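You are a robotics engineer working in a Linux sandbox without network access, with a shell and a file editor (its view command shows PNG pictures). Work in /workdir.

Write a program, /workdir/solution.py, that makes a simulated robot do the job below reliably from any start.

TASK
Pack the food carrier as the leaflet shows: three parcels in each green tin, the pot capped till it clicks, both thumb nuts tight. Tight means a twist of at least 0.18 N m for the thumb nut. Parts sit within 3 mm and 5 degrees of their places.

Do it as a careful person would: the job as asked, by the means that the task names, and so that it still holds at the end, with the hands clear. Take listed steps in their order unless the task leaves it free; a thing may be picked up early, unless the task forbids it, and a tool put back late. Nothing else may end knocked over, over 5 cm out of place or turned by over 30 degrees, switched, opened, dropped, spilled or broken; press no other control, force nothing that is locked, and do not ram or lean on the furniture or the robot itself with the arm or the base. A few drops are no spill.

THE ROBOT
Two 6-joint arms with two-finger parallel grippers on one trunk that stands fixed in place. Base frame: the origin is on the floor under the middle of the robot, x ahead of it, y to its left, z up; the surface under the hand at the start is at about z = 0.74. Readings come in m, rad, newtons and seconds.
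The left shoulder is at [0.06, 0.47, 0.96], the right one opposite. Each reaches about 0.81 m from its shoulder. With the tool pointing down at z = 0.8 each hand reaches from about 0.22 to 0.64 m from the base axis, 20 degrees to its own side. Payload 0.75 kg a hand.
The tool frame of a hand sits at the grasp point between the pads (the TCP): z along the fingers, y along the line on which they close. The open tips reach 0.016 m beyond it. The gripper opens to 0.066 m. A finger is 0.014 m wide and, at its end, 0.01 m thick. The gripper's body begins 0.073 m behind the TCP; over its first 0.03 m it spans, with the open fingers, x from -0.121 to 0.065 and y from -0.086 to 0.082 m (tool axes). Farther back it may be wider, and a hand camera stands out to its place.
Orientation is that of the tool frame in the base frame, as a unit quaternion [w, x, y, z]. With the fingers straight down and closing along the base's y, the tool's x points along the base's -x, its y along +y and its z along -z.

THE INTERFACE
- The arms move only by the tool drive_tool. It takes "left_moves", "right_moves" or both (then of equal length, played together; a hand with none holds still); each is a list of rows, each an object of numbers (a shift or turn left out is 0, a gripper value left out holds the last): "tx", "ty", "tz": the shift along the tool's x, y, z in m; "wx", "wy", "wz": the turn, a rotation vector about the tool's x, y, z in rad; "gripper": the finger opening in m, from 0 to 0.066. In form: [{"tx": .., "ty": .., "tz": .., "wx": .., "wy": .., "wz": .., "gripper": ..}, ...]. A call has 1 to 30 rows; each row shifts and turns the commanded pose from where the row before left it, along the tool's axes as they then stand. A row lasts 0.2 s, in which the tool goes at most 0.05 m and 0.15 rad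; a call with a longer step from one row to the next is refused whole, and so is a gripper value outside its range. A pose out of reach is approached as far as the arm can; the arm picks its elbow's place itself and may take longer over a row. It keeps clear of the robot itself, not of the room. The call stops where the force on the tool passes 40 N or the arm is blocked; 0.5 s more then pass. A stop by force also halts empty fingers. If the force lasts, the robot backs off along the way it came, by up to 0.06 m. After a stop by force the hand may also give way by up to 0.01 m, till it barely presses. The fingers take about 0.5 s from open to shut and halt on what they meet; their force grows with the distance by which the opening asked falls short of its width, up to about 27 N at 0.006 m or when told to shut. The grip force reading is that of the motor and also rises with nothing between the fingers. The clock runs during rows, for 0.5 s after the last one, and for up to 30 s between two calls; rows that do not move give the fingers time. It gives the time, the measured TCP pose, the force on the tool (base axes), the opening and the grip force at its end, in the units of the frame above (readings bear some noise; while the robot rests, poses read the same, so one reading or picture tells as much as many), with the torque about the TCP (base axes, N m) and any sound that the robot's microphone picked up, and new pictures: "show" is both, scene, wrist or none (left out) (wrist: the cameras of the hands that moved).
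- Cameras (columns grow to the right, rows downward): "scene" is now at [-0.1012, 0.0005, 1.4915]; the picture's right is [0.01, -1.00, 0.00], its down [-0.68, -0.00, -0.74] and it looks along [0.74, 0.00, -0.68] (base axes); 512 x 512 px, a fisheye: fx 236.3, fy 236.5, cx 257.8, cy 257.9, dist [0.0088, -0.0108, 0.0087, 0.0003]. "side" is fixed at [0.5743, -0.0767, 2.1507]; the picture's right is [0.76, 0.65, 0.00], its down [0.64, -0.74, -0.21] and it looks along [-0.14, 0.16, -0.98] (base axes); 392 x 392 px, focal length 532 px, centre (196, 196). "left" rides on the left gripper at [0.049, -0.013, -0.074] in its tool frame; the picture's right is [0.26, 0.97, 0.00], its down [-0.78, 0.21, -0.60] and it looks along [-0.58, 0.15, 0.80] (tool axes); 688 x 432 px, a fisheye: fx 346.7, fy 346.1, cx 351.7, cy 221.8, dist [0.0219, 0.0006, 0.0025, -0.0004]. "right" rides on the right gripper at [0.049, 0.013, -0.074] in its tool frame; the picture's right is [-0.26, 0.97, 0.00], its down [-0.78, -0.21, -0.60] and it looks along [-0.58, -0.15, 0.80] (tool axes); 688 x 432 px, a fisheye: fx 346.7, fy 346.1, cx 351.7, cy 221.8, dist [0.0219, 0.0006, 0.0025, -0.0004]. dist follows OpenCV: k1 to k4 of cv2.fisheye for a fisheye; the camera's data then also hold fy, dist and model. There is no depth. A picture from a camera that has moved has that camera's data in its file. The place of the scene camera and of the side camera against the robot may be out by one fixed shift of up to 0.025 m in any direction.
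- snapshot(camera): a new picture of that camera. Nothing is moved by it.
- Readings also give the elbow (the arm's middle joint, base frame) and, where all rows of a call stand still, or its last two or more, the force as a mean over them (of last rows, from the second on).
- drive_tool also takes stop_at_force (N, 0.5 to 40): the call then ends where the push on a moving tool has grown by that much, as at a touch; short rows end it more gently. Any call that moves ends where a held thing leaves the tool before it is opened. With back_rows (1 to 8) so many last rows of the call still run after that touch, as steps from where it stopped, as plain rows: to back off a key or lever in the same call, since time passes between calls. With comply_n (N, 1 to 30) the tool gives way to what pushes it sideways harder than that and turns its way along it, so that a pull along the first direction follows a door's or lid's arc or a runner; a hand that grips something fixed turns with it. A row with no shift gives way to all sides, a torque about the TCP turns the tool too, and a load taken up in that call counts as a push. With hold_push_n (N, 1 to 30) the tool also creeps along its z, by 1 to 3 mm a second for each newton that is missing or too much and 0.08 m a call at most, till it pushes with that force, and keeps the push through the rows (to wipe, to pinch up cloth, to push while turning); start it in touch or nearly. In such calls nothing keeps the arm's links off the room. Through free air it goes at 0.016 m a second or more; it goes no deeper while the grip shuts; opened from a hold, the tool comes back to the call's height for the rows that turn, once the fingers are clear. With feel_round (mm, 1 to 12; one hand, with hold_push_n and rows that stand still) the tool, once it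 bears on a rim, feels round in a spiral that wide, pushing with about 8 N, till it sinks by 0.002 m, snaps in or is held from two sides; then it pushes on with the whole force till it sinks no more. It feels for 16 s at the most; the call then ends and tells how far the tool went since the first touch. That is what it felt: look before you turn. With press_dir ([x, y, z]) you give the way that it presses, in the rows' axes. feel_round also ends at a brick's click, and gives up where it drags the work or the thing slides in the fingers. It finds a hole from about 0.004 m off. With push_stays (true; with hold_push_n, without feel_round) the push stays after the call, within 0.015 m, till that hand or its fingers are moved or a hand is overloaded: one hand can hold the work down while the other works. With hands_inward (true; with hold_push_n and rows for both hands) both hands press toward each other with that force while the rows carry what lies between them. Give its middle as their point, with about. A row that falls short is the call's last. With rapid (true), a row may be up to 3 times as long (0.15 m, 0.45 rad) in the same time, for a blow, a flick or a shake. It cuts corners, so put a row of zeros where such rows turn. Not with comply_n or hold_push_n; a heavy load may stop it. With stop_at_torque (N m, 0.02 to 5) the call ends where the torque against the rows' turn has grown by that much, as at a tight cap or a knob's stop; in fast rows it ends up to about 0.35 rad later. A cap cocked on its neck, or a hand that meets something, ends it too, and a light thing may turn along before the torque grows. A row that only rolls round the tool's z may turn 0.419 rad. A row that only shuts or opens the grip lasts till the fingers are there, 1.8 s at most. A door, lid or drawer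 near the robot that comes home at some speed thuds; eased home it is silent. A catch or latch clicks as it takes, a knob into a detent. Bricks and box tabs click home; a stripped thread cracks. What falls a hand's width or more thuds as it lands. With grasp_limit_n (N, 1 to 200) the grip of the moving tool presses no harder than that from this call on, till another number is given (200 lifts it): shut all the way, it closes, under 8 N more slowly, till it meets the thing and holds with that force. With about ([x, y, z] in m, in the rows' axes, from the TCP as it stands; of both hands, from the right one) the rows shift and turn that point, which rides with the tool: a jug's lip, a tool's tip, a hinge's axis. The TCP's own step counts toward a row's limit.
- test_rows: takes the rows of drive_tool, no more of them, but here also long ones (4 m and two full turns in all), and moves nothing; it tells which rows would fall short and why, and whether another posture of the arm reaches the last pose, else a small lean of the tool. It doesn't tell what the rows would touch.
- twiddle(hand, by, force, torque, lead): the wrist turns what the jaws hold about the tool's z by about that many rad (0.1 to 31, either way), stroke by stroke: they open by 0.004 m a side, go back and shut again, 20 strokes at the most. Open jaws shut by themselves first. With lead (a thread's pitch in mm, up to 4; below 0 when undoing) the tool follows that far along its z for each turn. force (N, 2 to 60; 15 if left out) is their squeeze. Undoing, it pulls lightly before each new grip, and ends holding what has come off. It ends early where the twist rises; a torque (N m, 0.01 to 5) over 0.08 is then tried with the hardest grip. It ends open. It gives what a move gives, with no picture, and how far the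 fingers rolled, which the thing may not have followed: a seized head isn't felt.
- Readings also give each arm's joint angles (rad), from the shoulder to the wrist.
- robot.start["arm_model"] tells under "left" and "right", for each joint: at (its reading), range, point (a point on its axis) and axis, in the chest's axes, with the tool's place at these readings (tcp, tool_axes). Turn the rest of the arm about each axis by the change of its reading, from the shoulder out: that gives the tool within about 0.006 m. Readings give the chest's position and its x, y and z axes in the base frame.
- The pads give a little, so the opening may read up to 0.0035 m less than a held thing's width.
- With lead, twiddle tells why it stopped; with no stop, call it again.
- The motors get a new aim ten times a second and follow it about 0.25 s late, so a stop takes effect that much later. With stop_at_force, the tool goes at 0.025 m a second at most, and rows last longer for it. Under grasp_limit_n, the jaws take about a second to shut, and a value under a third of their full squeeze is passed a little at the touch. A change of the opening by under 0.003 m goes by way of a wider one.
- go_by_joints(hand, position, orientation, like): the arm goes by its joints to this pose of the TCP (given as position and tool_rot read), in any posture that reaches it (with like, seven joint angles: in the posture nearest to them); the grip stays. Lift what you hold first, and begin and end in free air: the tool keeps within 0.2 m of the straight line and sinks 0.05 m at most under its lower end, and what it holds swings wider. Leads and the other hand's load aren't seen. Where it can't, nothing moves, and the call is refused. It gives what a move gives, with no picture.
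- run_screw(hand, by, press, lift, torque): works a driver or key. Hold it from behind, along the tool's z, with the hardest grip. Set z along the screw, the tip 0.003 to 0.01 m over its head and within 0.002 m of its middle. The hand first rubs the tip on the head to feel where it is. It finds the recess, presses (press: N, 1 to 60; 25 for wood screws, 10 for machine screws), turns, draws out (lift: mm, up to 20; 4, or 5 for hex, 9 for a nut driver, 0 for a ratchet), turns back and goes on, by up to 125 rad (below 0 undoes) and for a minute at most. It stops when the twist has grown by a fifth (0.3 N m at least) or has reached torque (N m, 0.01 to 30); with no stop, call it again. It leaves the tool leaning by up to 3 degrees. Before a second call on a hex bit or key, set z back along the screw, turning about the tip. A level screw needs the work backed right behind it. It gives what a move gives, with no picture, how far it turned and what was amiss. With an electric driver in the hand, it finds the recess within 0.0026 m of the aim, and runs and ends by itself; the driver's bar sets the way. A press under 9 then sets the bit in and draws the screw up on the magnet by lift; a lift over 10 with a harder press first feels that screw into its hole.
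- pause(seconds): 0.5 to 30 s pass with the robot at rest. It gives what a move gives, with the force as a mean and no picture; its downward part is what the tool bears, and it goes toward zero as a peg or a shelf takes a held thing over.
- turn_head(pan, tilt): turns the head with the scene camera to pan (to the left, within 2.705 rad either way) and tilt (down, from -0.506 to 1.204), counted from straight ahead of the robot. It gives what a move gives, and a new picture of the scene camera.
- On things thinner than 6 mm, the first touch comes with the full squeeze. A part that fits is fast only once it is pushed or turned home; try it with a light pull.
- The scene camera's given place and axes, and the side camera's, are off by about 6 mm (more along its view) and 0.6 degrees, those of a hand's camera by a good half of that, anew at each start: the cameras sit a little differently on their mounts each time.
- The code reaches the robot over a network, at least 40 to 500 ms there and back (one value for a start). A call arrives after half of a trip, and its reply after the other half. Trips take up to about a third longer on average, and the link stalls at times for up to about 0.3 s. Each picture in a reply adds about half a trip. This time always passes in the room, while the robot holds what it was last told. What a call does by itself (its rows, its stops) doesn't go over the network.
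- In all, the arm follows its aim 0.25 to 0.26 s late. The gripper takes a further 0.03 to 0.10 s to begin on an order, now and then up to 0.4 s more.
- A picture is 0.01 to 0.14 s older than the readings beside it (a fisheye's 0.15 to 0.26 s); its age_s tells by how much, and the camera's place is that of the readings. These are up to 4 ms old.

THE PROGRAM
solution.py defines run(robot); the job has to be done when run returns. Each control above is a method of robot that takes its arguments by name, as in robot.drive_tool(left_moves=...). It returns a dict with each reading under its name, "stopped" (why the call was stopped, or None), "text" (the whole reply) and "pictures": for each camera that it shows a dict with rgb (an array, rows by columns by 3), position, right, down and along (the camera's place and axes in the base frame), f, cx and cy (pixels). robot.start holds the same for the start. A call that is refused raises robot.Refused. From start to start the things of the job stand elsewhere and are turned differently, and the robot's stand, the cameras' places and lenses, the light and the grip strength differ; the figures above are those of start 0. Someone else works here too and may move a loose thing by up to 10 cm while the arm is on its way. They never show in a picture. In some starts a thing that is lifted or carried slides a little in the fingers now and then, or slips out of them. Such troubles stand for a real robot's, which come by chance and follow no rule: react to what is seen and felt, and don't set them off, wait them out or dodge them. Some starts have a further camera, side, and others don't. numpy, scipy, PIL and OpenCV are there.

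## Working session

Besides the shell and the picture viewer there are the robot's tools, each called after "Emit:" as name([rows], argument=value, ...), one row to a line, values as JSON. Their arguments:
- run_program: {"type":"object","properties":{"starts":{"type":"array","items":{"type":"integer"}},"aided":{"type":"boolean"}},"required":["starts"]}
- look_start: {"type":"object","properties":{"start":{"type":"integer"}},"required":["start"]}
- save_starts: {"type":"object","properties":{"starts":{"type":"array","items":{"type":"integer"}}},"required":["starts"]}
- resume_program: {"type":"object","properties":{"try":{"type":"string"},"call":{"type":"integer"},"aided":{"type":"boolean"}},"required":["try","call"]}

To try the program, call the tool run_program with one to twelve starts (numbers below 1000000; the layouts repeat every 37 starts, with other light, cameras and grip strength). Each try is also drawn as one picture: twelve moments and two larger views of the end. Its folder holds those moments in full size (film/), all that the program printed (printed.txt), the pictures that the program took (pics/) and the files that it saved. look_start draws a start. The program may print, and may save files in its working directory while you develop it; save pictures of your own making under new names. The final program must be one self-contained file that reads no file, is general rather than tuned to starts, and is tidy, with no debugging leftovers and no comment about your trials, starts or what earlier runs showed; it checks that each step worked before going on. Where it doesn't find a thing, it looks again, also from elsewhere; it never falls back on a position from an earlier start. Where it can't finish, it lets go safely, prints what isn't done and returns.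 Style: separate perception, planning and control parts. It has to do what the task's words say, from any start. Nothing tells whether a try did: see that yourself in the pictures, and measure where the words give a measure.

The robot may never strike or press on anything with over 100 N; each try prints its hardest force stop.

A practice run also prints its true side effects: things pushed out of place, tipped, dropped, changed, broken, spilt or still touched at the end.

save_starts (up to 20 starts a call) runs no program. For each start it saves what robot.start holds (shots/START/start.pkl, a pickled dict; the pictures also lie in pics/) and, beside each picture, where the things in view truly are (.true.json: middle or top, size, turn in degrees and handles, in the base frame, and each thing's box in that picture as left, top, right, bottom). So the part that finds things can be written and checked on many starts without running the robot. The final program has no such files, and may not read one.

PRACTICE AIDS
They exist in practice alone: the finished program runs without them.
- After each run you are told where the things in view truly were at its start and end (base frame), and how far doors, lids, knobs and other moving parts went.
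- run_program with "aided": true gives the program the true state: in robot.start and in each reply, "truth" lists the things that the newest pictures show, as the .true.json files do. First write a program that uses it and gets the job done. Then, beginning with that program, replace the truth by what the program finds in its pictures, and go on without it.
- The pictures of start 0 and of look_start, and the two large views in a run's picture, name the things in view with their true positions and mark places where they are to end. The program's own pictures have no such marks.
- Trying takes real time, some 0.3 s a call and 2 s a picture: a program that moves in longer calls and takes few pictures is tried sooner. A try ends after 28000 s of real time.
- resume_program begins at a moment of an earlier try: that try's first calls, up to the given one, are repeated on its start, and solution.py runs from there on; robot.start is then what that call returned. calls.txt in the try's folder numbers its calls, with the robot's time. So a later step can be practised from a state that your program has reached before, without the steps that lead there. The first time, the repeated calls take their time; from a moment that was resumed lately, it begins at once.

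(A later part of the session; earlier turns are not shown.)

Emit:
run_program(starts=[2,5,7,9,10,16], aided=true)

```text
start 2: the program ran to its end; ended at 699 s after 381 calls; force stops 0; side effects: fc parcel01 on the floor; fc tin1 on the floor; fc parcel10 on the floor; picture: runs/023_start2/film.png
truly, at the start (base frame, m): carrier frame middle [0.384, 0.146, 0.809], turned -94.0 degrees; ribbed tin middle [0.396, 0.463, 0.759], turned -93.0 degrees; steamed leaf parcel middle [0.339, -0.023, 0.753], turned -87.0 degrees; steamed leaf parcel middle [0.323, -0.237, 0.749], turned -67.0 degrees; steamed leaf parcel middle [0.408, -0.025, 0.753], turned -17.0 degrees; ribbed tin middle [0.608, 0.484, 0.759], turned 110.0 degrees; steamed leaf parcel middle [0.339, -0.117, 0.753], turned -93.0 degrees; steamed leaf parcel middle [0.395, -0.098, 0.753], turned -74.0 degrees; steamed leaf parcel middle [0.666, -0.173, 0.749], turned -49.0 degrees; sauce tin middle [0.559, 0.183, 0.759], turned 86.0 degrees; chilli paste pot middle [0.504, -0.348, 0.753], turned 112.0 degrees; carrier lid middle [0.586, -0.025, 0.762], turned -90.0 degrees; pot cap middle [0.423, -0.245, 0.745], turned -64.0 degrees; thumb nut middle [0.569, -0.177, 0.748], turned -85.0 degrees; thumb nut middle [0.339, -0.362, 0.748], turned -35.0 degrees; parcel tray middle [0.399, -0.07, 0.745], turned -90.0 degrees
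truly, at the end (base frame, m): carrier frame middle [0.393, 0.145, 0.809], turned -84.0 degrees; ribbed tin middle [0.394, 0.144, 0.766], turned 96.0 degrees; steamed leaf parcel middle [0.359, 0.14, 0.76], turned -85.0 degrees; steamed leaf parcel middle [-0.492, 0.03, 0.009], turned 57.0 degrees; steamed leaf parcel middle [0.393, 0.141, 0.76], turned -84.0 degrees; ribbed tin middle [0.219, 0.862, 0.019], turned -101.0 degrees; steamed leaf parcel middle [0.426, 0.46, 0.009], turned 132.0 degrees; steamed leaf parcel middle [0.428, 0.149, 0.76], turned 96.0 degrees; steamed leaf parcel middle [0.666, -0.173, 0.749], turned -49.0 degrees; sauce tin middle [0.559, 0.183, 0.759], turned 86.0 degrees; chilli paste pot middle [0.504, -0.348, 0.753], turned 112.0 degrees; carrier lid middle [0.586, -0.025, 0.762], turned -90.0 degrees; pot cap middle [0.423, -0.245, 0.745], turned -64.0 degrees; thumb nut middle [0.569, -0.177, 0.748], turned -85.0 degrees; thumb nut middle [0.339, -0.362, 0.748], turned -35.0 degrees; press cradle middle [0.4, -0.49, 0.748], turned -90.0 degrees
381 ['271 == checkpoint step 7 t  cpu 47.43'] <run_path>.Trouble: the carrier is not where it was

start 5: the program ran to its end; ended at 743 s after 382 calls; force stops 0; side effects: fc parcel11 is still touched; picture: runs/023_start5/film.png
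truly, at the start (base frame, m): carrier frame middle [0.327, 0.251, 0.809], turned -80.0 degrees; ribbed tin middle [0.347, 0.475, 0.759], turned -81.0 degrees; steamed leaf parcel middle [0.501, -0.113, 0.749], turned -26.0 degrees; steamed leaf parcel middle [0.35, -0.276, 0.749], turned 42.0 degrees; steamed leaf parcel middle [0.375, 0.015, 0.753], turned 174.0 degrees; ribbed tin middle [0.59, 0.52, 0.759], turned -73.0 degrees; steamed leaf parcel middle [0.396, -0.071, 0.753], turned 58.0 degrees; steamed leaf parcel middle [0.433, -0.309, 0.749], turned -47.0 degrees; steamed leaf parcel middle [0.573, -0.284, 0.749], turned -13.0 degrees; sauce tin middle [0.507, 0.237, 0.759], turned -85.0 degrees; chilli paste pot middle [0.436, -0.195, 0.753], turned 17.0 degrees; carrier lid middle [0.536, 0.025, 0.762], turned -90.0 degrees; pot cap middle [0.311, -0.181, 0.745], turned 169.0 degrees; thumb nut middle [0.651, -0.089, 0.748], turned -89.0 degrees; thumb nut middle [0.435, 0.114, 0.748], turned 6.0 degrees; parcel tray middle [0.349, -0.02, 0.745], turned -90.0 degrees
truly, at the end (base frame, m): carrier frame middle [0.327, 0.251, 0.809], turned -80.0 degrees; ribbed tin middle [0.328, 0.251, 0.766], turned 100.0 degrees; steamed leaf parcel middle [0.361, 0.257, 0.76], turned -80.0 degrees; steamed leaf parcel middle [0.326, 0.25, 0.798], turned -79.0 degrees; steamed leaf parcel middle [0.329, 0.25, 0.76], turned 100.0 degrees; ribbed tin middle [0.327, 0.25, 0.804], turned -80.0 degrees; steamed leaf parcel middle [0.293, 0.247, 0.76], turned 100.0 degrees; steamed leaf parcel middle [0.36, 0.258, 0.822], turned -81.0 degrees; steamed leaf parcel middle [0.573, -0.284, 0.749], turned -13.0 degrees; sauce tin middle [0.507, 0.237, 0.759], turned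 -85.0 degrees; chilli paste pot middle [0.436, -0.195, 0.753], turned 17.0 degrees; carrier lid middle [0.536, 0.025, 0.762], turned -90.0 degrees; pot cap middle [0.311, -0.181, 0.745], turned 169.0 degrees; thumb nut middle [0.651, -0.089, 0.748], turned -89.0 degrees; thumb nut middle [0.435, 0.114, 0.748], turned 6.0 degrees; parcel tray middle [0.349, -0.02, 0.745], turned -90.0 degrees
382 ['275 == checkpoint step 7 t  cpu 48.44'] <run_path>.Trouble: the parcel has shifted in the fingers

start 7: the program ran to its end; ended at 1446 s after 826 calls; force stops 1, the hardest at 47 N; side effects: none; picture: runs/023_start7/film.png
truly, at the start (base frame, m): carrier frame middle [0.281, 0.345, 0.809], turned -101.0 degrees; ribbed tin middle [0.261, 0.565, 0.759], turned -83.0 degrees; steamed leaf parcel middle [0.313, -0.009, 0.753], turned -75.0 degrees; steamed leaf parcel middle [0.305, 0.197, 0.749], turned 155.0 degrees; steamed leaf parcel middle [0.328, 0.107, 0.753], turned 57.0 degrees; ribbed tin middle [0.479, 0.598, 0.759], turned 168.0 degrees; steamed leaf parcel middle [0.243, -0.008, 0.753], turned -88.0 degrees; steamed leaf parcel middle [0.371, -0.011, 0.753], turned 84.0 degrees; steamed leaf parcel middle [0.537, -0.012, 0.749], turned 150.0 degrees; sauce tin middle [0.469, 0.395, 0.759], turned -89.0 degrees; chilli paste pot middle [0.471, -0.179, 0.753], turned -87.0 degrees; carrier lid middle [0.486, 0.125, 0.762], turned -90.0 degrees; pot cap middle [0.309, -0.198, 0.745], turned -85.0 degrees; thumb nut middle [0.465, -0.11, 0.748], turned -156.0 degrees; thumb nut middle [0.561, -0.104, 0.748], turned 171.0 degrees; press spindle middle [0.454, -0.475, 0.773], turned -90.0 degrees
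truly, at the end (base frame, m): carrier frame middle [0.273, 0.346, 0.809], turned -100.0 degrees; ribbed tin middle [0.273, 0.345, 0.766], turned -100.0 degrees; steamed leaf parcel middle [0.273, 0.344, 0.798], turned 80.0 degrees; steamed leaf parcel middle [0.275, 0.345, 0.76], turned 80.0 degrees; steamed leaf parcel middle [0.307, 0.339, 0.76], turned -100.0 degrees; ribbed tin middle [0.274, 0.345, 0.804], turned -100.0 degrees; steamed leaf parcel middle [0.238, 0.352, 0.76], turned -100.0 degrees; steamed leaf parcel middle [0.308, 0.339, 0.798], turned 80.0 degrees; steamed leaf parcel middle [0.235, 0.351, 0.798], turned 81.0 degrees; sauce tin middle [0.273, 0.345, 0.842], turned -100.0 degrees; chilli paste pot middle [0.273, 0.344, 0.84], turned 145.0 degrees; carrier lid middle [0.272, 0.345, 0.883], turned 80.0 degrees; pot cap middle [0.273, 0.344, 0.851], turned 48.0 degrees; thumb nut middle [0.26, 0.268, 0.874], turned -174.0 degrees; thumb nut middle [0.287, 0.423, 0.874], turned -139.0 degrees; press cradle middle [0.3, -0.34, 0.748], turned -90.0 degrees

start 9: the program ran to its end; ended at 1069 s after 524 calls; force stops 0; side effects: none; picture: runs/023_start9/film.png
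truly, at the start (base frame, m): carrier frame middle [0.325, 0.107, 0.809], turned -85.0 degrees; ribbed tin middle [0.321, 0.347, 0.759], turned -84.0 degrees; steamed leaf parcel middle [0.289, -0.107, 0.753], turned -86.0 degrees; steamed leaf parcel middle [0.349, -0.106, 0.753], turned -93.0 degrees; steamed leaf parcel middle [0.409, -0.105, 0.753], turned -87.0 degrees; ribbed tin middle [0.59, 0.413, 0.759], turned -139.0 degrees; steamed leaf parcel middle [0.452, -0.322, 0.749], turned 90.0 degrees; steamed leaf parcel middle [0.322, -0.216, 0.753], turned -28.0 degrees; steamed leaf parcel middle [0.41, -0.199, 0.753], turned -91.0 degrees; sauce tin middle [0.494, 0.198, 0.759], turned -90.0 degrees; chilli paste pot middle [0.286, -0.317, 0.753], turned 48.0 degrees; carrier lid middle [0.536, -0.075, 0.762], turned -90.0 degrees; pot cap middle [0.67, -0.258, 0.745], turned 84.0 degrees; thumb nut middle [0.529, -0.196, 0.748], turned 63.0 degrees; thumb nut middle [0.384, -0.39, 0.748], turned 157.0 degrees; parcel tray middle [0.349, -0.153, 0.745], turned -89.0 degrees
truly, at the end (base frame, m): carrier frame middle [0.326, 0.106, 0.809], turned -85.0 degrees; ribbed tin middle [0.326, 0.107, 0.766], turned 95.0 degrees; steamed leaf parcel middle [0.288, 0.104, 0.76], turned -85.0 degrees; steamed leaf parcel middle [0.327, 0.108, 0.76], turned 95.0 degrees; steamed leaf parcel middle [0.36, 0.11, 0.76], turned -85.0 degrees; ribbed tin middle [0.326, 0.106, 0.804], turned -85.0 degrees; steamed leaf parcel middle [0.291, 0.103, 0.798], turned 95.0 degrees; steamed leaf parcel middle [0.361, 0.109, 0.798], turned -85.0 degrees; steamed leaf parcel middle [0.328, 0.104, 0.798], turned 95.0 degrees; sauce tin middle [0.327, 0.106, 0.842], turned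 95.0 degrees; chilli paste pot middle [0.327, 0.105, 0.84], turned 70.0 degrees; carrier lid middle [0.536, -0.075, 0.762], turned -90.0 degrees; pot cap middle [0.327, 0.105, 0.851], turned -104.0 degrees; thumb nut middle [0.529, -0.196, 0.748], turned 63.0 degrees; thumb nut middle [0.384, -0.39, 0.748], turned 157.0 degrees; leaflet middle [0.701, 0.07, 0.873], turned -90.0 degrees
524 ['509 == checkpoint step 12 t  cpu 80.69'] <run_path>.Trouble: the lid is out of reach

start 10: the program ran to its end; ended at 449 s after 248 calls; force stops 0; side effects: none; picture: runs/023_start10/film.png
truly, at the start (base frame, m): carrier frame middle [0.375, 0.319, 0.809], turned -88.0 degrees; ribbed tin middle [0.409, 0.57, 0.759], turned -90.0 degrees; steamed leaf parcel middle [0.334, 0.113, 0.753], turned -94.0 degrees; steamed leaf parcel middle [0.393, 0.106, 0.753], turned -101.0 degrees; steamed leaf parcel middle [0.453, 0.099, 0.753], turned -95.0 degrees; ribbed tin middle [0.615, 0.61, 0.759], turned -112.0 degrees; steamed leaf parcel middle [0.356, 0.02, 0.753], turned 43.0 degrees; steamed leaf parcel middle [0.542, -0.031, 0.749], turned -12.0 degrees; steamed leaf parcel middle [0.641, -0.037, 0.749], turned -85.0 degrees; sauce tin middle [0.565, 0.352, 0.759], turned -88.0 degrees; chilli paste pot middle [0.342, -0.109, 0.753], turned 10.0 degrees; carrier lid middle [0.586, 0.125, 0.762], turned -90.0 degrees; pot cap middle [0.503, -0.148, 0.745], turned 22.0 degrees; thumb nut middle [0.657, -0.163, 0.748], turned -70.0 degrees; thumb nut middle [0.469, -0.217, 0.748], turned 156.0 degrees; parcel tray middle [0.388, 0.059, 0.745], turned -97.0 degrees
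truly, at the end (base frame, m): carrier frame middle [0.373, 0.319, 0.809], turned -89.0 degrees; ribbed tin middle [0.372, 0.319, 0.766], turned 91.0 degrees; steamed leaf parcel middle [0.371, 0.319, 0.76], turned -89.0 degrees; steamed leaf parcel middle [0.338, 0.318, 0.76], turned -89.0 degrees; steamed leaf parcel middle [0.407, 0.32, 0.76], turned -89.0 degrees; ribbed tin middle [0.372, 0.319, 0.804], turned -89.0 degrees; steamed leaf parcel middle [0.37, 0.32, 0.798], turned -89.0 degrees; steamed leaf parcel middle [0.408, 0.32, 0.798], turned 91.0 degrees; steamed leaf parcel middle [0.641, -0.037, 0.749], turned -85.0 degrees; sauce tin middle [0.565, 0.352, 0.759], turned -88.0 degrees; chilli paste pot middle [0.342, -0.109, 0.753], turned 10.0 degrees; carrier lid middle [0.586, 0.125, 0.762], turned -90.0 degrees; pot cap middle [0.503, -0.148, 0.745], turned 22.0 degrees; thumb nut middle [0.657, -0.163, 0.748], turned -70.0 degrees; thumb nut middle [0.469, -0.217, 0.748], turned 156.0 degrees; parcel tray middle [0.388, 0.059, 0.745], turned -97.0 degrees
248 ['233 == checkpoint step 8 t  cpu 47.42'] <run_path>.Trouble: the parcel is out of reach

start 16: the program ran to its end; ended at 1463 s after 872 calls; force stops 0; side effects: none; picture: runs/023_start16/film.png
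truly, at the start (base frame, m): carrier frame middle [0.29, 0.214, 0.809], turned -98.0 degrees; ribbed tin middle [0.276, 0.422, 0.759], turned -91.0 degrees; steamed leaf parcel middle [0.246, -0.005, 0.753], turned -93.0 degrees; steamed leaf parcel middle [0.306, -0.011, 0.753], turned -100.0 degrees; steamed leaf parcel middle [0.45, -0.261, 0.749], turned -92.0 degrees; ribbed tin middle [0.52, 0.458, 0.759], turned -41.0 degrees; steamed leaf parcel middle [0.265, -0.092, 0.753], turned 144.0 degrees; steamed leaf parcel middle [0.593, -0.264, 0.749], turned 4.0 degrees; steamed leaf parcel middle [0.356, -0.111, 0.753], turned -98.0 degrees; sauce tin middle [0.47, 0.196, 0.759], turned -88.0 degrees; chilli paste pot middle [0.287, -0.216, 0.753], turned -174.0 degrees; carrier lid middle [0.486, -0.025, 0.762], turned -90.0 degrees; pot cap middle [0.369, -0.239, 0.745], turned -94.0 degrees; thumb nut middle [0.51, -0.204, 0.748], turned -14.0 degrees; thumb nut middle [0.298, -0.335, 0.748], turned -145.0 degrees; parcel tray middle [0.301, -0.058, 0.745], turned -96.0 degrees
truly, at the end (base frame, m): carrier frame middle [0.278, 0.215, 0.809], turned -107.0 degrees; ribbed tin middle [0.277, 0.215, 0.766], turned -107.0 degrees; steamed leaf parcel middle [0.277, 0.213, 0.76], turned -106.0 degrees; steamed leaf parcel middle [0.312, 0.206, 0.76], turned -106.0 degrees; steamed leaf parcel middle [0.244, 0.219, 0.798], turned 74.0 degrees; ribbed tin middle [0.279, 0.215, 0.804], turned 73.0 degrees; steamed leaf parcel middle [0.245, 0.224, 0.76], turned 74.0 degrees; steamed leaf parcel middle [0.31, 0.201, 0.798], turned 74.0 degrees; steamed leaf parcel middle [0.276, 0.209, 0.798], turned 74.0 degrees; sauce tin middle [0.279, 0.215, 0.842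], turned -107.0 degrees; carrier lid middle [0.278, 0.216, 0.883], turned 73.0 degrees; pot cap middle [0.278, 0.215, 0.851], turned -86.0 degrees; thumb nut middle [0.255, 0.14, 0.874], turned -139.0 degrees; thumb nut middle [0.301, 0.291, 0.874], turned 49.0 degrees; press leg middle [0.454, -0.475, 0.79], turned -90.0 degrees; press cradle middle [0.3, -0.49, 0.748], turned -90.0 degrees
```

```bash
cd /workdir; for r in runs/023_*; do echo == $r; grep -E "TROUBLE|packed|heard|Error|Missing|stopped" $r/notes.txt | grep -v "torque grew" | sed -e 's/^\([0-9 ]*\) \+[lr] p .* w [0-9.]* /\1 /' | cut -c1-170; done
```

```text
== runs/023_start10
 80 packed green tin [375.2 320.6 747.2] yaw -88.1 tilt 0.2 err [-0.7  1.6  0.2] yaw -0.1 truetilt 0 [ 0.6 -0.2  0.6 -0.2  0.2 -0.1]
106 packed parcel [375.2 319.8 751.7] yaw 94.3 tilt 0.2 err [-0.7  1.8  0.2] yaw 0.3 truetilt 0 [-0.1 -0.7 -0.   0.   0.   2.4]
133 packed parcel [337.9 319.6 751.8] yaw 91.4 tilt 0.2 err [-0.1  1.7  0.3] yaw 0.4 truetilt 0 [ 1.   0.3  0.  -0.   0.  -0.2]
156 packed parcel [405.5 321.8 751.6] yaw 90.3 tilt 0.2 err [-1.5  1.8  0.1] yaw -0.7 truetilt 0 [-0.6  0.6 -0.   0.   0.  -1.2]
184 packed green tin [371.4 319.8 785.3] yaw 91.4 tilt 0.1 err [-0.6  1.9  0.3] yaw 0.4 truetilt 0 [-0.7 -0.2  0.6 -0.2  0.1 -0. ]
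209 packed parcel [370.  320.6 789.9] yaw -88.5 tilt 0.1 err [-1.   1.6  0.4] yaw 0.5 truetilt 0 [-1.5  0.5  0.1 -0.  -0.  -0. ]
233 packed parcel [404.7 321.4 789.6] yaw 91.3 tilt 0.1 err [-3.3  1.4  0.1] yaw 0.3 truetilt 0 [-1.5  0.6 -0.  -0.  -0.  -0. ]
233 TROUBLE the parcel is out of reach
238 TROUBLE the parcel is out of reach
243 TROUBLE the parcel is out of reach
248 TROUBLE the parcel is out of reach
== runs/023_start16
 79 packed green tin [286.8 214.  747. ] yaw 82.7 tilt 0.2 err [-3.2 -0.  -0. ] yaw 0.7 truetilt 0 [-0.1 -0.   0.4  0.1  0.1  0.4]
107 packed parcel [286.2 211.5 751.3] yaw 84.0 tilt 0.2 err [-2.8 -0.5 -0.2] yaw 1.0 truetilt 0 [-0.2 -2.8  0.   0.  -0.   1.3]
137 packed parcel [322.3 210.  751. ] yaw 80.3 tilt 0.2 err [-3.6 -0.1 -0.5] yaw -1.7 truetilt 0 [ 0.1  0.5 -0.1  0.   0.  -1.9]
165 packed parcel [253.4 217.9 751.1] yaw 82.0 tilt 0.2 err [-2.6 -1.1 -0.4] yaw -0.0 truetilt 0 [ 1.1 -0.8 -0.1  0.   0.  -0.3]
201 packed green tin [286.5 213.8 784.7] yaw -97.9 tilt 0.1 err [-2.5 -0.3 -0.3] yaw 0.1 truetilt 0 [-0.5 -0.4  0.4  0.1 -0.1 -0.1]
226 packed parcel [287.6 213.8 789.2] yaw -97.8 tilt 0.1 err [-2.4 -0.2 -0.3] yaw 0.2 truetilt 0 [ 1.3 -0.5 -0.   0.  -0.   0. ]
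263 TROUBLE the parcel has shifted in the fingers
297 packed parcel [251.  218.2 789.1] yaw 81.7 tilt 0.1 err [-3.  -0.9 -0.4] yaw 0.7 truetilt 0 [ 0.4 -0.8 -0.1 -0.  -0.   0.5]
341 packed parcel [320.4 208.  789. ] yaw 80.9 tilt 0.1 err [-2.6 -0.  -0.5] yaw -0.1 truetilt 0 [-1.2 -0.5 -0.   0.   0.   0. ]
369 packed yellow tin [287.1 213.7 822.7] yaw 80.9 tilt 0.1 err [-2.9 -0.3 -0.3] yaw -0.1 truetilt 0 [ 0.8 -0.1  0.4  0.1 -0.1 -0. ]
416 packed pot [286.7 213.9 826.1] yaw -174.1 tilt 0.4 err [-2.3 -0.2 -0.9] yaw 21.9 truetilt 0 [-0.6  0.  -1.   0.3 -0.1  0. ]
461 packed cap [285.7 214.3 846.9] yaw 5.9 tilt 2.1 err [-3.2 -0.5 -0.1] yaw 84.9 truetilt 0 [-0.6  0.9  2.2 -2.3  0.8  0. ]
466    heard: snap
470 packed cap [286.4 213.8 845.8] yaw 5.9 tilt 2.6 err [-2.6  0.  -0.2] yaw 84.9 truetilt 0 [-0.2  0.4  1.2 -2.9  0.3  0. ]
500 packed lid [286.5 214.4 861.2] yaw -98.9 tilt 0.1 err [-2.5 -0.6  0.2] yaw 0.1 truetilt 0 [ 0.2  0.5  0.7  0.1 -0.1  0.2]
744   stopped in row 12 (left hand): the held thing left the tool; the commanded pose is now the measured one
744 TROUBLE the left arm stopped in row 12 (left hand): the held thing left the tool; the commanded pose is now the measured one
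== runs/023_start2
 85 packed green tin [387.8 143.8 747.5] yaw -94.0 tilt 0.3 err [ 2.9 -3.2  0.5] yaw 0.0 truetilt 0 [ 0.2  0.4  0.7 -0.1  0.3  0. ]
114 packed parcel [387.9 142.4 752. ] yaw 87.3 tilt 0.3 err [ 3.  -2.6  0.5] yaw 0.3 truetilt 0 [ 0.2 -1.6  0.   0.  -0.   1.4]
145 packed parcel [352.4 144.1 752.2] yaw 85.1 tilt 0.3 err [ 2.5 -2.8  0.7] yaw -0.9 truetilt 0 [-0.1 -1.   0.   0.   0.  -0.8]
192 packed parcel [422.3 140.9 751.9] yaw -94.6 tilt 0.3 err [ 2.4 -3.1  0.4] yaw -0.6 truetilt 0 [-0.6  0.5 -0.   0.   0.  -0.2]
221 packed green tin [387.9 142.6 785.4] yaw 85.8 tilt 0.1 err [ 2.9 -3.4  0.4] yaw -0.2 truetilt 0 [ 0.2 -0.6  0.6 -0.1  0.1 -0.1]
271 packed parcel [387.4 141.4 790.1] yaw -96.8 tilt 0.1 err [ 3.4 -2.6  0.6] yaw -2.8 truetilt 0 [-0.3 -1.2  0.1  0.   0.  -2.8]
326 TROUBLE the carrier is not where it was
349    heard: thud, thud, thud, thud
359 TROUBLE the carrier is not where it was
370 TROUBLE the carrier is not where it was
381 TROUBLE the carrier is not where it was
== runs/023_start5
 80 packed green tin [320.3 250.9 747.2] yaw -79.5 tilt 0.5 err [-7.7  0.   0.2] yaw 0.5 truetilt 0 [ 0.3 -0.1  0.7 -0.5  0.2  0.1]
103 packed parcel [320.8 250.  751.5] yaw 100.3 tilt 0.5 err [-7.1  0.   0. ] yaw 0.3 truetilt 0 [ 0.4 -1.1 -0.   0.  -0.  -0.1]
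150 packed parcel [283.6 246.5 751.7] yaw 100.1 tilt 0.5 err [-7.4 -0.5  0.2] yaw 0.1 truetilt 0 [-0.5  2.4  0.   0.   0.  -0.1]
195 packed parcel [354.  257.  751.1] yaw 100.4 tilt 0.5 err [-7.   0.  -0.4] yaw 0.4 truetilt 0 [-0.7  0.1 -0.   0.   0.   0.2]
224 packed green tin [320.  249.9 785. ] yaw 100.0 tilt 0.3 err [-7.  0. -0.] yaw -0.0 truetilt 0 [ 0.1 -0.7  0.7 -0.3 -0.  -0.2]
275 packed parcel [319.  249.4 789.4] yaw -79.5 tilt 0.3 err [-7.  -0.6 -0.1] yaw -0.5 truetilt 0 [-0.9 -0.8 -0.  -0.  -0.   0.6]
287   stopped in row 7 (right hand): the held thing left the tool; the commanded pose is now the measured one
287 TROUBLE the right arm stopped in row 7 (right hand): the held thing left the tool; the commanded pose is now the measured one
327 TROUBLE the parcel has shifted in the fingers
355 TROUBLE the parcel has shifted in the fingers
382 TROUBLE the parcel has shifted in the fingers
== runs/023_start7
 81 packed green tin [286.2 343.9 747.1] yaw 78.2 tilt 0.2 err [ 6.3 -1.1  0.1] yaw -0.8 truetilt 0 [-0.7 -0.6  0.5 -0.1  0.2 -0. ]
105 packed parcel [285.2 343.3 751.5] yaw 78.4 tilt 0.2 err [ 6.2 -0.7  0. ] yaw -0.6 truetilt 0 [-1.2 -0.4 -0.  -0.   0.   0.2]
134 packed parcel [320.6 336.3 751.5] yaw -102.1 tilt 0.2 err [ 5.7 -0.7  0. ] yaw -0.1 truetilt 0 [-1.  -0.2  0.   0.   0.  -0.2]
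162 packed parcel [252.1 351.5 751.7] yaw 78.3 tilt 0.2 err [ 6.1 -0.4  0.2] yaw -0.7 truetilt 0 [-0.8  0.5  0.1  0.   0.   0.1]
192 packed green tin [287.7 344.4 785.1] yaw 78.2 tilt 0.2 err [ 6.7 -0.6  0.1] yaw -0.8 truetilt 0 [0.5 0.1 0.6 0.  0.3 0. ]
219 packed parcel [286.8 344.5 789.6] yaw -101.8 tilt 0.2 err [ 5.8 -0.5  0.1] yaw 0.2 truetilt 0 [-0.9 -0.3  0.1  0.   0.   0. ]
235 TROUBLE the parcel has shifted in the fingers
274 packed parcel [320.3 338.2 789.3] yaw -101.6 tilt 0.2 err [ 4.3 -0.8 -0.2] yaw 0.4 truetilt 0 [-1.3  0.7 -0.   0.  -0.   0.1]
284   stopped in row 4 (left hand): the held thing left the tool; the commanded pose is now the measured one
284 TROUBLE the left arm stopped in row 4 (left hand): the held thing left the tool; the commanded pose is now the measured one
299   stopped in row 5 (left hand): the held thing left the tool; the commanded pose is now the measured one
299 TROUBLE the left arm stopped in row 5 (left hand): the held thing left the tool; the commanded pose is now the measured one
326   stopped in row 2 (left hand): the force on the tool passed its limit at 47 N (the readings are from after the stop); the commanded pose is now the measured one
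330 packed parcel [248.7 351.7 789.8] yaw 78.7 tilt 0.2 err [ 5.8 -0.3  0.3] yaw -0.3 truetilt 0 [-4.6  0.2  0.1  0.   0.   0.5]
364 packed yellow tin [287.5 343.8 823.1] yaw 78.2 tilt 0.1 err [ 6.5 -1.1  0.1] yaw -0.8 truetilt 0 [ 0.4 -0.2  0.5 -0.1  0.1  0. ]
411 packed pot [287.5 344.4 826.8] yaw -116.8 tilt 0.1 err [ 6.5 -0.6 -0.2] yaw -79.8 truetilt 0 [-0.   0.3 -0.7  0.2 -0.2  0. ]
457 packed cap [288.1 343.1 846.8] yaw 123.2 tilt 2.1 err [ 6.  -0.7 -0.2] yaw 77.2 truetilt 0 [ 0.6 -1.2  1.4 -1.8 -1.   0. ]
461    heard: snap
465 packed cap [288.2 343.3 845.8] yaw 123.2 tilt 0.8 err [ 6.2 -0.6 -0.2] yaw 77.2 truetilt 0 [ 0.7 -1.   0.4 -0.7 -0.4  0. ]
494 packed lid [286.8 345.3 861.2] yaw -101.5 tilt 0.1 err [ 5.9 -0.7  0.2] yaw -0.5 truetilt 0 [ 0.   0.6  0.5 -0.   0.1  0.2]
588 TROUBLE something is in the way of the right hand
== runs/023_start9
 80 packed green tin [329.2 105.6 747.1] yaw -85.0 tilt 0.3 err [ 4.3 -1.3  0.1] yaw -0.0 truetilt 0 [-0.4  0.   0.5 -0.2  0.2 -0.3]
126 packed parcel [330.9 104.5 751.4] yaw -84.9 tilt 0.3 err [ 4.9 -1.5 -0.1] yaw 0.1 truetilt 0 [ 1.5 -1.  -0.1  0.   0.   0.2]
150 packed parcel [292.1 102.4 751.6] yaw 94.6 tilt 0.3 err [ 4.1 -1.5  0.1] yaw -0.4 truetilt 0 [-2.  -0.5  0.  -0.   0.  -0.2]
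200 packed parcel [365.7 107.9 751.1] yaw 95.0 tilt 0.3 err [ 4.8 -1.1 -0.4] yaw -0.0 truetilt 0 [-0.6 -0.5 -0.1 -0.   0.   0.1]
230 packed green tin [330.4 104.  785. ] yaw 95.3 tilt 0.3 err [ 4.4 -0.9 -0. ] yaw -0.7 truetilt 0 [-0.2 -1.   0.6 -0.2  0.1  0. ]
275 packed parcel [331.2 103.5 789.3] yaw -84.0 tilt 0.3 err [ 5.2 -1.4 -0.2] yaw -0.0 truetilt 0 [ 0.8 -0.7 -0.1 -0.  -0.   0.6]
322 packed parcel [364.8 107.5 789.2] yaw 94.9 tilt 0.3 err [ 2.8 -1.5 -0.3] yaw -0.1 truetilt 0 [-1.1 -0.3 -0.1 -0.   0.   0. ]
371 packed parcel [295.2 102.3 789.4] yaw 94.4 tilt 0.2 err [ 5.2 -1.6 -0.1] yaw -0.6 truetilt 0 [-0.4  0.4  0.   0.   0.  -0.3]
402 packed yellow tin [331.  105.1 823. ] yaw -85.4 tilt 0.1 err [ 5.  -0.8 -0. ] yaw -0.4 truetilt 0 [ 0.2 -0.4  0.6 -0.1 -0.  -0.3]
452 packed pot [330.6 105.3 825.4] yaw 4.6 tilt 0.2 err [ 5.5 -0.7 -1.6] yaw -65.4 truetilt 0 [-0.6  0.5 -2.   0.1 -0.2  0. ]
500 packed cap [330.6 104.2 846.2] yaw -175.4 tilt 3.0 err [ 4.7 -1.6 -0.8] yaw -71.4 truetilt 0 [-0.1 -1.   2.1 -2.7  1.5 -0. ]
505    heard: snap
509 packed cap [331.4 103.8 845.3] yaw -175.4 tilt 3.7 err [ 4.5 -0.9 -0.7] yaw -71.4 truetilt 0 [ 0.7 -1.5  1.2 -3.6  1.5 -0. ]
509 TROUBLE the lid is out of reach
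514 TROUBLE the lid is out of reach
519 TROUBLE the lid is out of reach
524 TROUBLE the lid is out of reach
```

```bash
cd /workdir; awk '$1>=271 && $1<=360' runs/023_start2/notes.txt | grep -v "test ok" | cut -c1-190 | tail -n +2 | awk 'NR>38' | head -90
```

```text
307   l p [420.9 141.  853. ] e [-1.5 -0.3  0.9 -0.6  0.2  0. ] F [ 1.  -1.6  4.3] w 28.50 
308   fit parcel [ 0.1  0.  -0.3 -0.5 -0.5  0.1] support 0.66 0.86
308 held parcel [421.2 139.6 835.6] yaw 86.0 tilt 1.2 err [ 3.1 -2.2  1.1] yaw 0.0 truetilt 0
308   fit green tin [ 0.6  0.4 -0.   0.  -0.  -0. ] support 0.32 0.97
308 base green tin [388.2 143.  785.5] yaw 85.9 tilt 0.1 err [ 3.3 -2.   0.5] yaw -0.1 truetilt 0
309   l p [423.5 141.6 832.2] e [ 0.5  0.   0.4 -0.2 -0.1  0.2] F [-7.8  7.5  2.3] w 28.50 
310   fit parcel [-0.6  0.4  1.8 -5.4  1.4 -2. ] support 0.30 0.44
310   fit parcel [-1.9  2.2  7.1 -6.4 25.2 -7.1] support 0.33 0.57
310 held parcel [419.5 142.3 822.5] yaw 81.0 tilt 26.0 err [3.1 0.  8.2] yaw -5.0 truetilt 0
310   fit green tin [ 0.1 -0.4  0.   0.  -0.  -0. ] support 0.29 1.00
310 base green tin [388.3 142.6 785.5] yaw 85.9 tilt 0.1 err [ 3.4 -2.4  0.5] yaw -0.1 truetilt 0
311   l p [418.4 137.4 820.4] e [-4.5 -1.1 -0.4  0.8  0.4 -1.1] F [-7.7  6.5  7.6] w 28.50 
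312   l p [421.1 137.5 819.6] e [-1.8 -1.  -1.2 -0.2  0.   0.2] F [-4.8  3.3  5.7] w 28.50 
313   l p [422.6 138.6 820.7] e [-0.3  0.1 -0.1  0.3  0.  -0.3] F [-5.   1.7  6.4] w 28.50 
314   l p [422.8 138.5 817.7] e [-0.1  0.1  4.8  0.2 -0.4 -0.2] F [-11.3   5.5  17.2] w 28.40 
315   l p [424.4 138.5 814.9] e [ 1.5  0.1  2.1 -0.1 -0.2 -0.3] F [-14.3  12.4  17.4] w 28.40 
316   l p [426.1 138.3 814.6] e [ 3.2 -0.1  1.8 -0.3 -0.4 -0. ] F [-11.2   7.8  17.3] w 30.00 
317   l p [425.4 138.9 850.8] e [-0.7  0.6 -8.8  0.3  0.7  0.3] F [  1.5  -3.1 -11.8] w 29.50 
319   l p [407.  151.8 938.1] e [ 3.3  3.1 -6.3 -0.4  0.6  1.2] F [ 0.5 -1.3  2.5] w 34.00 
320   fit green tin [-2.8  1.6  0.   0.   0.   0.9] support 0.01 0.02
322   l p [ 377.8  149.3 1032.9] e [-1.3 -1.1 -0.7  0.2  0.2  0. ] F [ 13.9 -13.1   1.5] w 34.20 
323   fit green tin [ 2.8 -3.9  0.  -0.   0.   0.6] support 0.00 0.00
325   l p [ 392.1  136.3 1031.5] e [ 0.8  0.2 -2.2  0.1  0.2  0.1] F [ 14.2 -16.6   3.1] w 34.50 
326   fit green tin [ 2.  -0.7 -0.   0.   0.   0.7] support 0.00 0.00
326 TROUBLE the carrier is not where it was
327   l p [ 392.   136.3 1031.6] e [-0.1  0.   0.1 -0.   0.  -0. ] F [ 14.3 -15.8   2.4] w 34.50 
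328   l p [ 391.2  137.4 1084.2] e [-0.8  1.1  2.6 -0.3 -0.5  0.4] F [-12.3  14.5 -11.6] w 34.50 
330   l p [ 408.9  165.1 1005.1] e [ 1.3  1.9  1.8 -0.1 -0.1  0.1] F [ 1.8 -1.6  2.7] w 34.60 
333   l p [ 410.8  139.9 1003. ] e [-1.9 -0.3 -1.9  0.1  0.1  0. ] F [11.  -8.5  1.8] w 34.20 
336   l p [ 443.   160.6 1018.3] e [-0.3  1.1 14.9 -0.4 -0.4  7.6] F [-13.2  10.9  -7.4] w 34.30 
337   l p [ 444.5  158.6 1004.1] e [ 1.2 -0.9  0.7 -0.1  0.2  0.1] F [ 16.5 -14.2   1.9] w 34.30 
340   l p [ 319.6  150.1 1020. ] e [-0.4  0.1 -0.  -0.  -0.7 -0.2] F [ 0.5 -1.9  0.2] w 34.80 
343   l p [420.6  50.4 966.5] e [ 0.6  0.4 -3.5  0.5  0.7  0.2] F [ 20.3 -22.8   2.4] w 34.80 
346   l p [479.7 302.  969. ] e [-0.3  2.  -1.  -1.  -0.  -0. ] F [-6.   2.8 -3.1] w 34.80 
349   l p [ 339.3  447.3 1022.4] e [-0.7 -2.7  2.4 -0.8 -0.8 -0. ] F [ 2.1 -1.1  4.3] w 65.90  heard: thud, thud, thud, thud
350   fit parcel [ 1.6  4.1 -0.1 -0.  -0.  -0. ] support 0.62 0.62
350 found parcel [388.6 175.5 790. ] yaw 96.2 tilt 0.0 err [-4.4 34.5 38.5] yaw 0.2 truetilt 0
352   l p [403.7 150.7 939.7] e [ 0.1  2.  -4.7  1.1  0.1  0.1] F [ 2.8 -1.5  4.1] w 65.90 
353   fit green tin [-6.6 -2.4 -0.  -0.   0.   4.8] support 0.21 0.30
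355   l p [ 378.7  149.5 1032.8] e [-0.4 -0.9 -0.8  0.1  0.1 -0.3] F [ 13.8 -13.1   3.3] w 65.90 
356   fit green tin [-6.   1.6  0.  -0.  -0.   2.6] support 0.23 0.23
358   l p [ 392.6  136.8 1036.4] e [ 1.3  0.7  2.7 -0.  -0.   0.2] F [ 11.4 -13.3   5.7] w 65.90 
359   fit green tin [ 1.4  1.1 -0.   0.   0.   2.3] support 0.28 0.28
359 TROUBLE the carrier is not where it was
360   l p [ 392.6  136.8 1036.5] e [ 0.  -0.   0.1 -0.  -0.  -0. ] F [ 11.2 -12.3   4.6] w 65.90 
```

View /workdir/runs/023_start2/film.png

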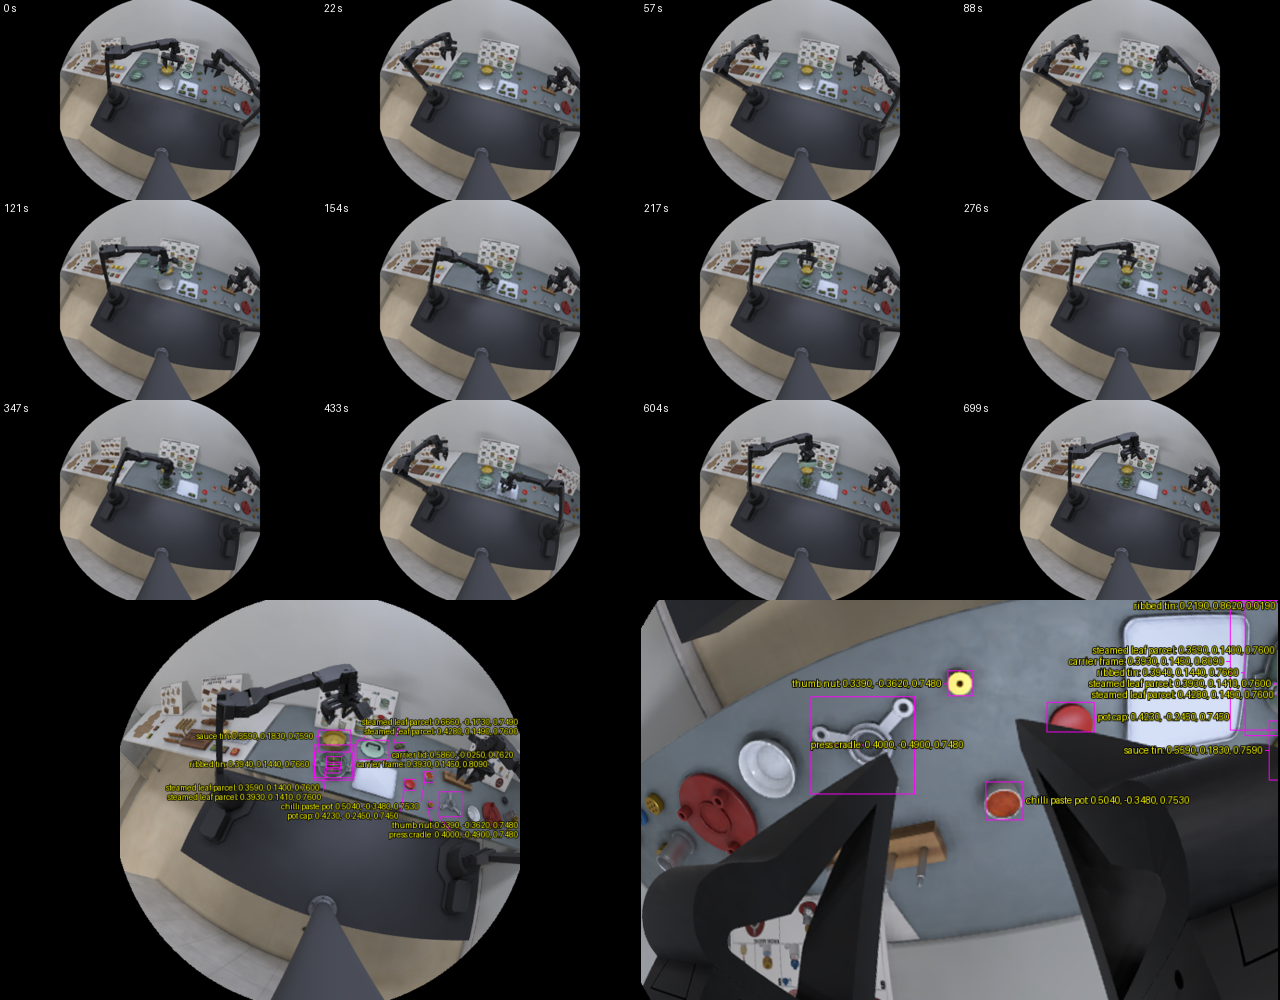

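```bash
cd /workdir; grep -B3 "TROUBLE the parcel has shifted" runs/023_start{5,7,16}/notes.txt | cut -c1-170; ./pv.py 3 1.2 crop=160,40,540,320 23_2:308,310,320 23_5:327,355 23_7:235 23_16:263
```

```text
runs/023_start5/notes.txt-326   l p [354.9 253.6 834.2] e [-0.2 -0.3 -0.4 -0.2  0.3 -0.2] F [ 2.1 -1.3  5.5] w 28.10 
runs/023_start5/notes.txt-327   fit parcel [ 0.1 -0.  -0.4 -0.8  0.9 -0.3] support 0.22 0.36
runs/023_start5/notes.txt-327   fit parcel [ -0.6  -0.9  10.  -11.6  27.1  -6.4] support 0.17 0.31
runs/023_start5/notes.txt:327 TROUBLE the parcel has shifted in the fingers
--
runs/023_start5/notes.txt-354   l p [353.1 254.8 836.8] e [-1.3  0.5  0.1 -0.1  0.2  0. ] F [ 0.3 -1.1  6. ] w 28.40 
runs/023_start5/notes.txt-355   fit parcel [-0.1  0.   0.  -0.2  0.3 -0.1] support 0.30 0.42
runs/023_start5/notes.txt-355   fit parcel [  1.2  -1.9   8.7 -13.6  30.1  -7.7] support 0.25 0.41
runs/023_start5/notes.txt:355 TROUBLE the parcel has shifted in the fingers
--
runs/023_start5/notes.txt-381   l p [353.9 254.9 834.5] e [-0.9  1.1 -0.1  0.1 -0.  -0.2] F [1.4 0.2 4.4] w 28.30 
runs/023_start5/notes.txt-382   fit parcel [-0.1  0.2 -0.  -0.2 -0.2 -0.1] support 0.28 0.43
runs/023_start5/notes.txt-382   fit parcel [ -0.7  -1.8  10.6 -12.7  27.8  -7. ] support 0.27 0.44
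runs/023_start5/notes.txt:382 TROUBLE the parcel has shifted in the fingers
--
runs/023_start7/notes.txt-234   l p [323.5 335.4 835.4] e [ 1.  -1.2  1.1 -0.2 -0.2 -0. ] F [-6.   2.2  1.7] w 28.50 
runs/023_start7/notes.txt-235   fit parcel [ 0.1 -0.   0.6  2.   0.2  1. ] support 0.31 0.45
runs/023_start7/notes.txt-235   fit parcel [ 1.   2.4 11.8 15.7 -6.4 -1. ] support 0.28 0.44
runs/023_start7/notes.txt:235 TROUBLE the parcel has shifted in the fingers
--
runs/023_start16/notes.txt-262   l p [252.6 219.  834.6] e [ 0.5 -0.3  0.9 -0.1 -0.1  0. ] F [ 1.6 -0.4  4.6] w 28.20 
runs/023_start16/notes.txt-263   fit parcel [-0.  -0.1  0.8  2.1 -0.4  0.1] support 0.36 0.50
runs/023_start16/notes.txt-263   fit parcel [ -5.7   3.8  12.6  -7.  -28.2   6.1] support 0.23 0.30
runs/023_start16/notes.txt:263 TROUBLE the parcel has shifted in the fingers
```

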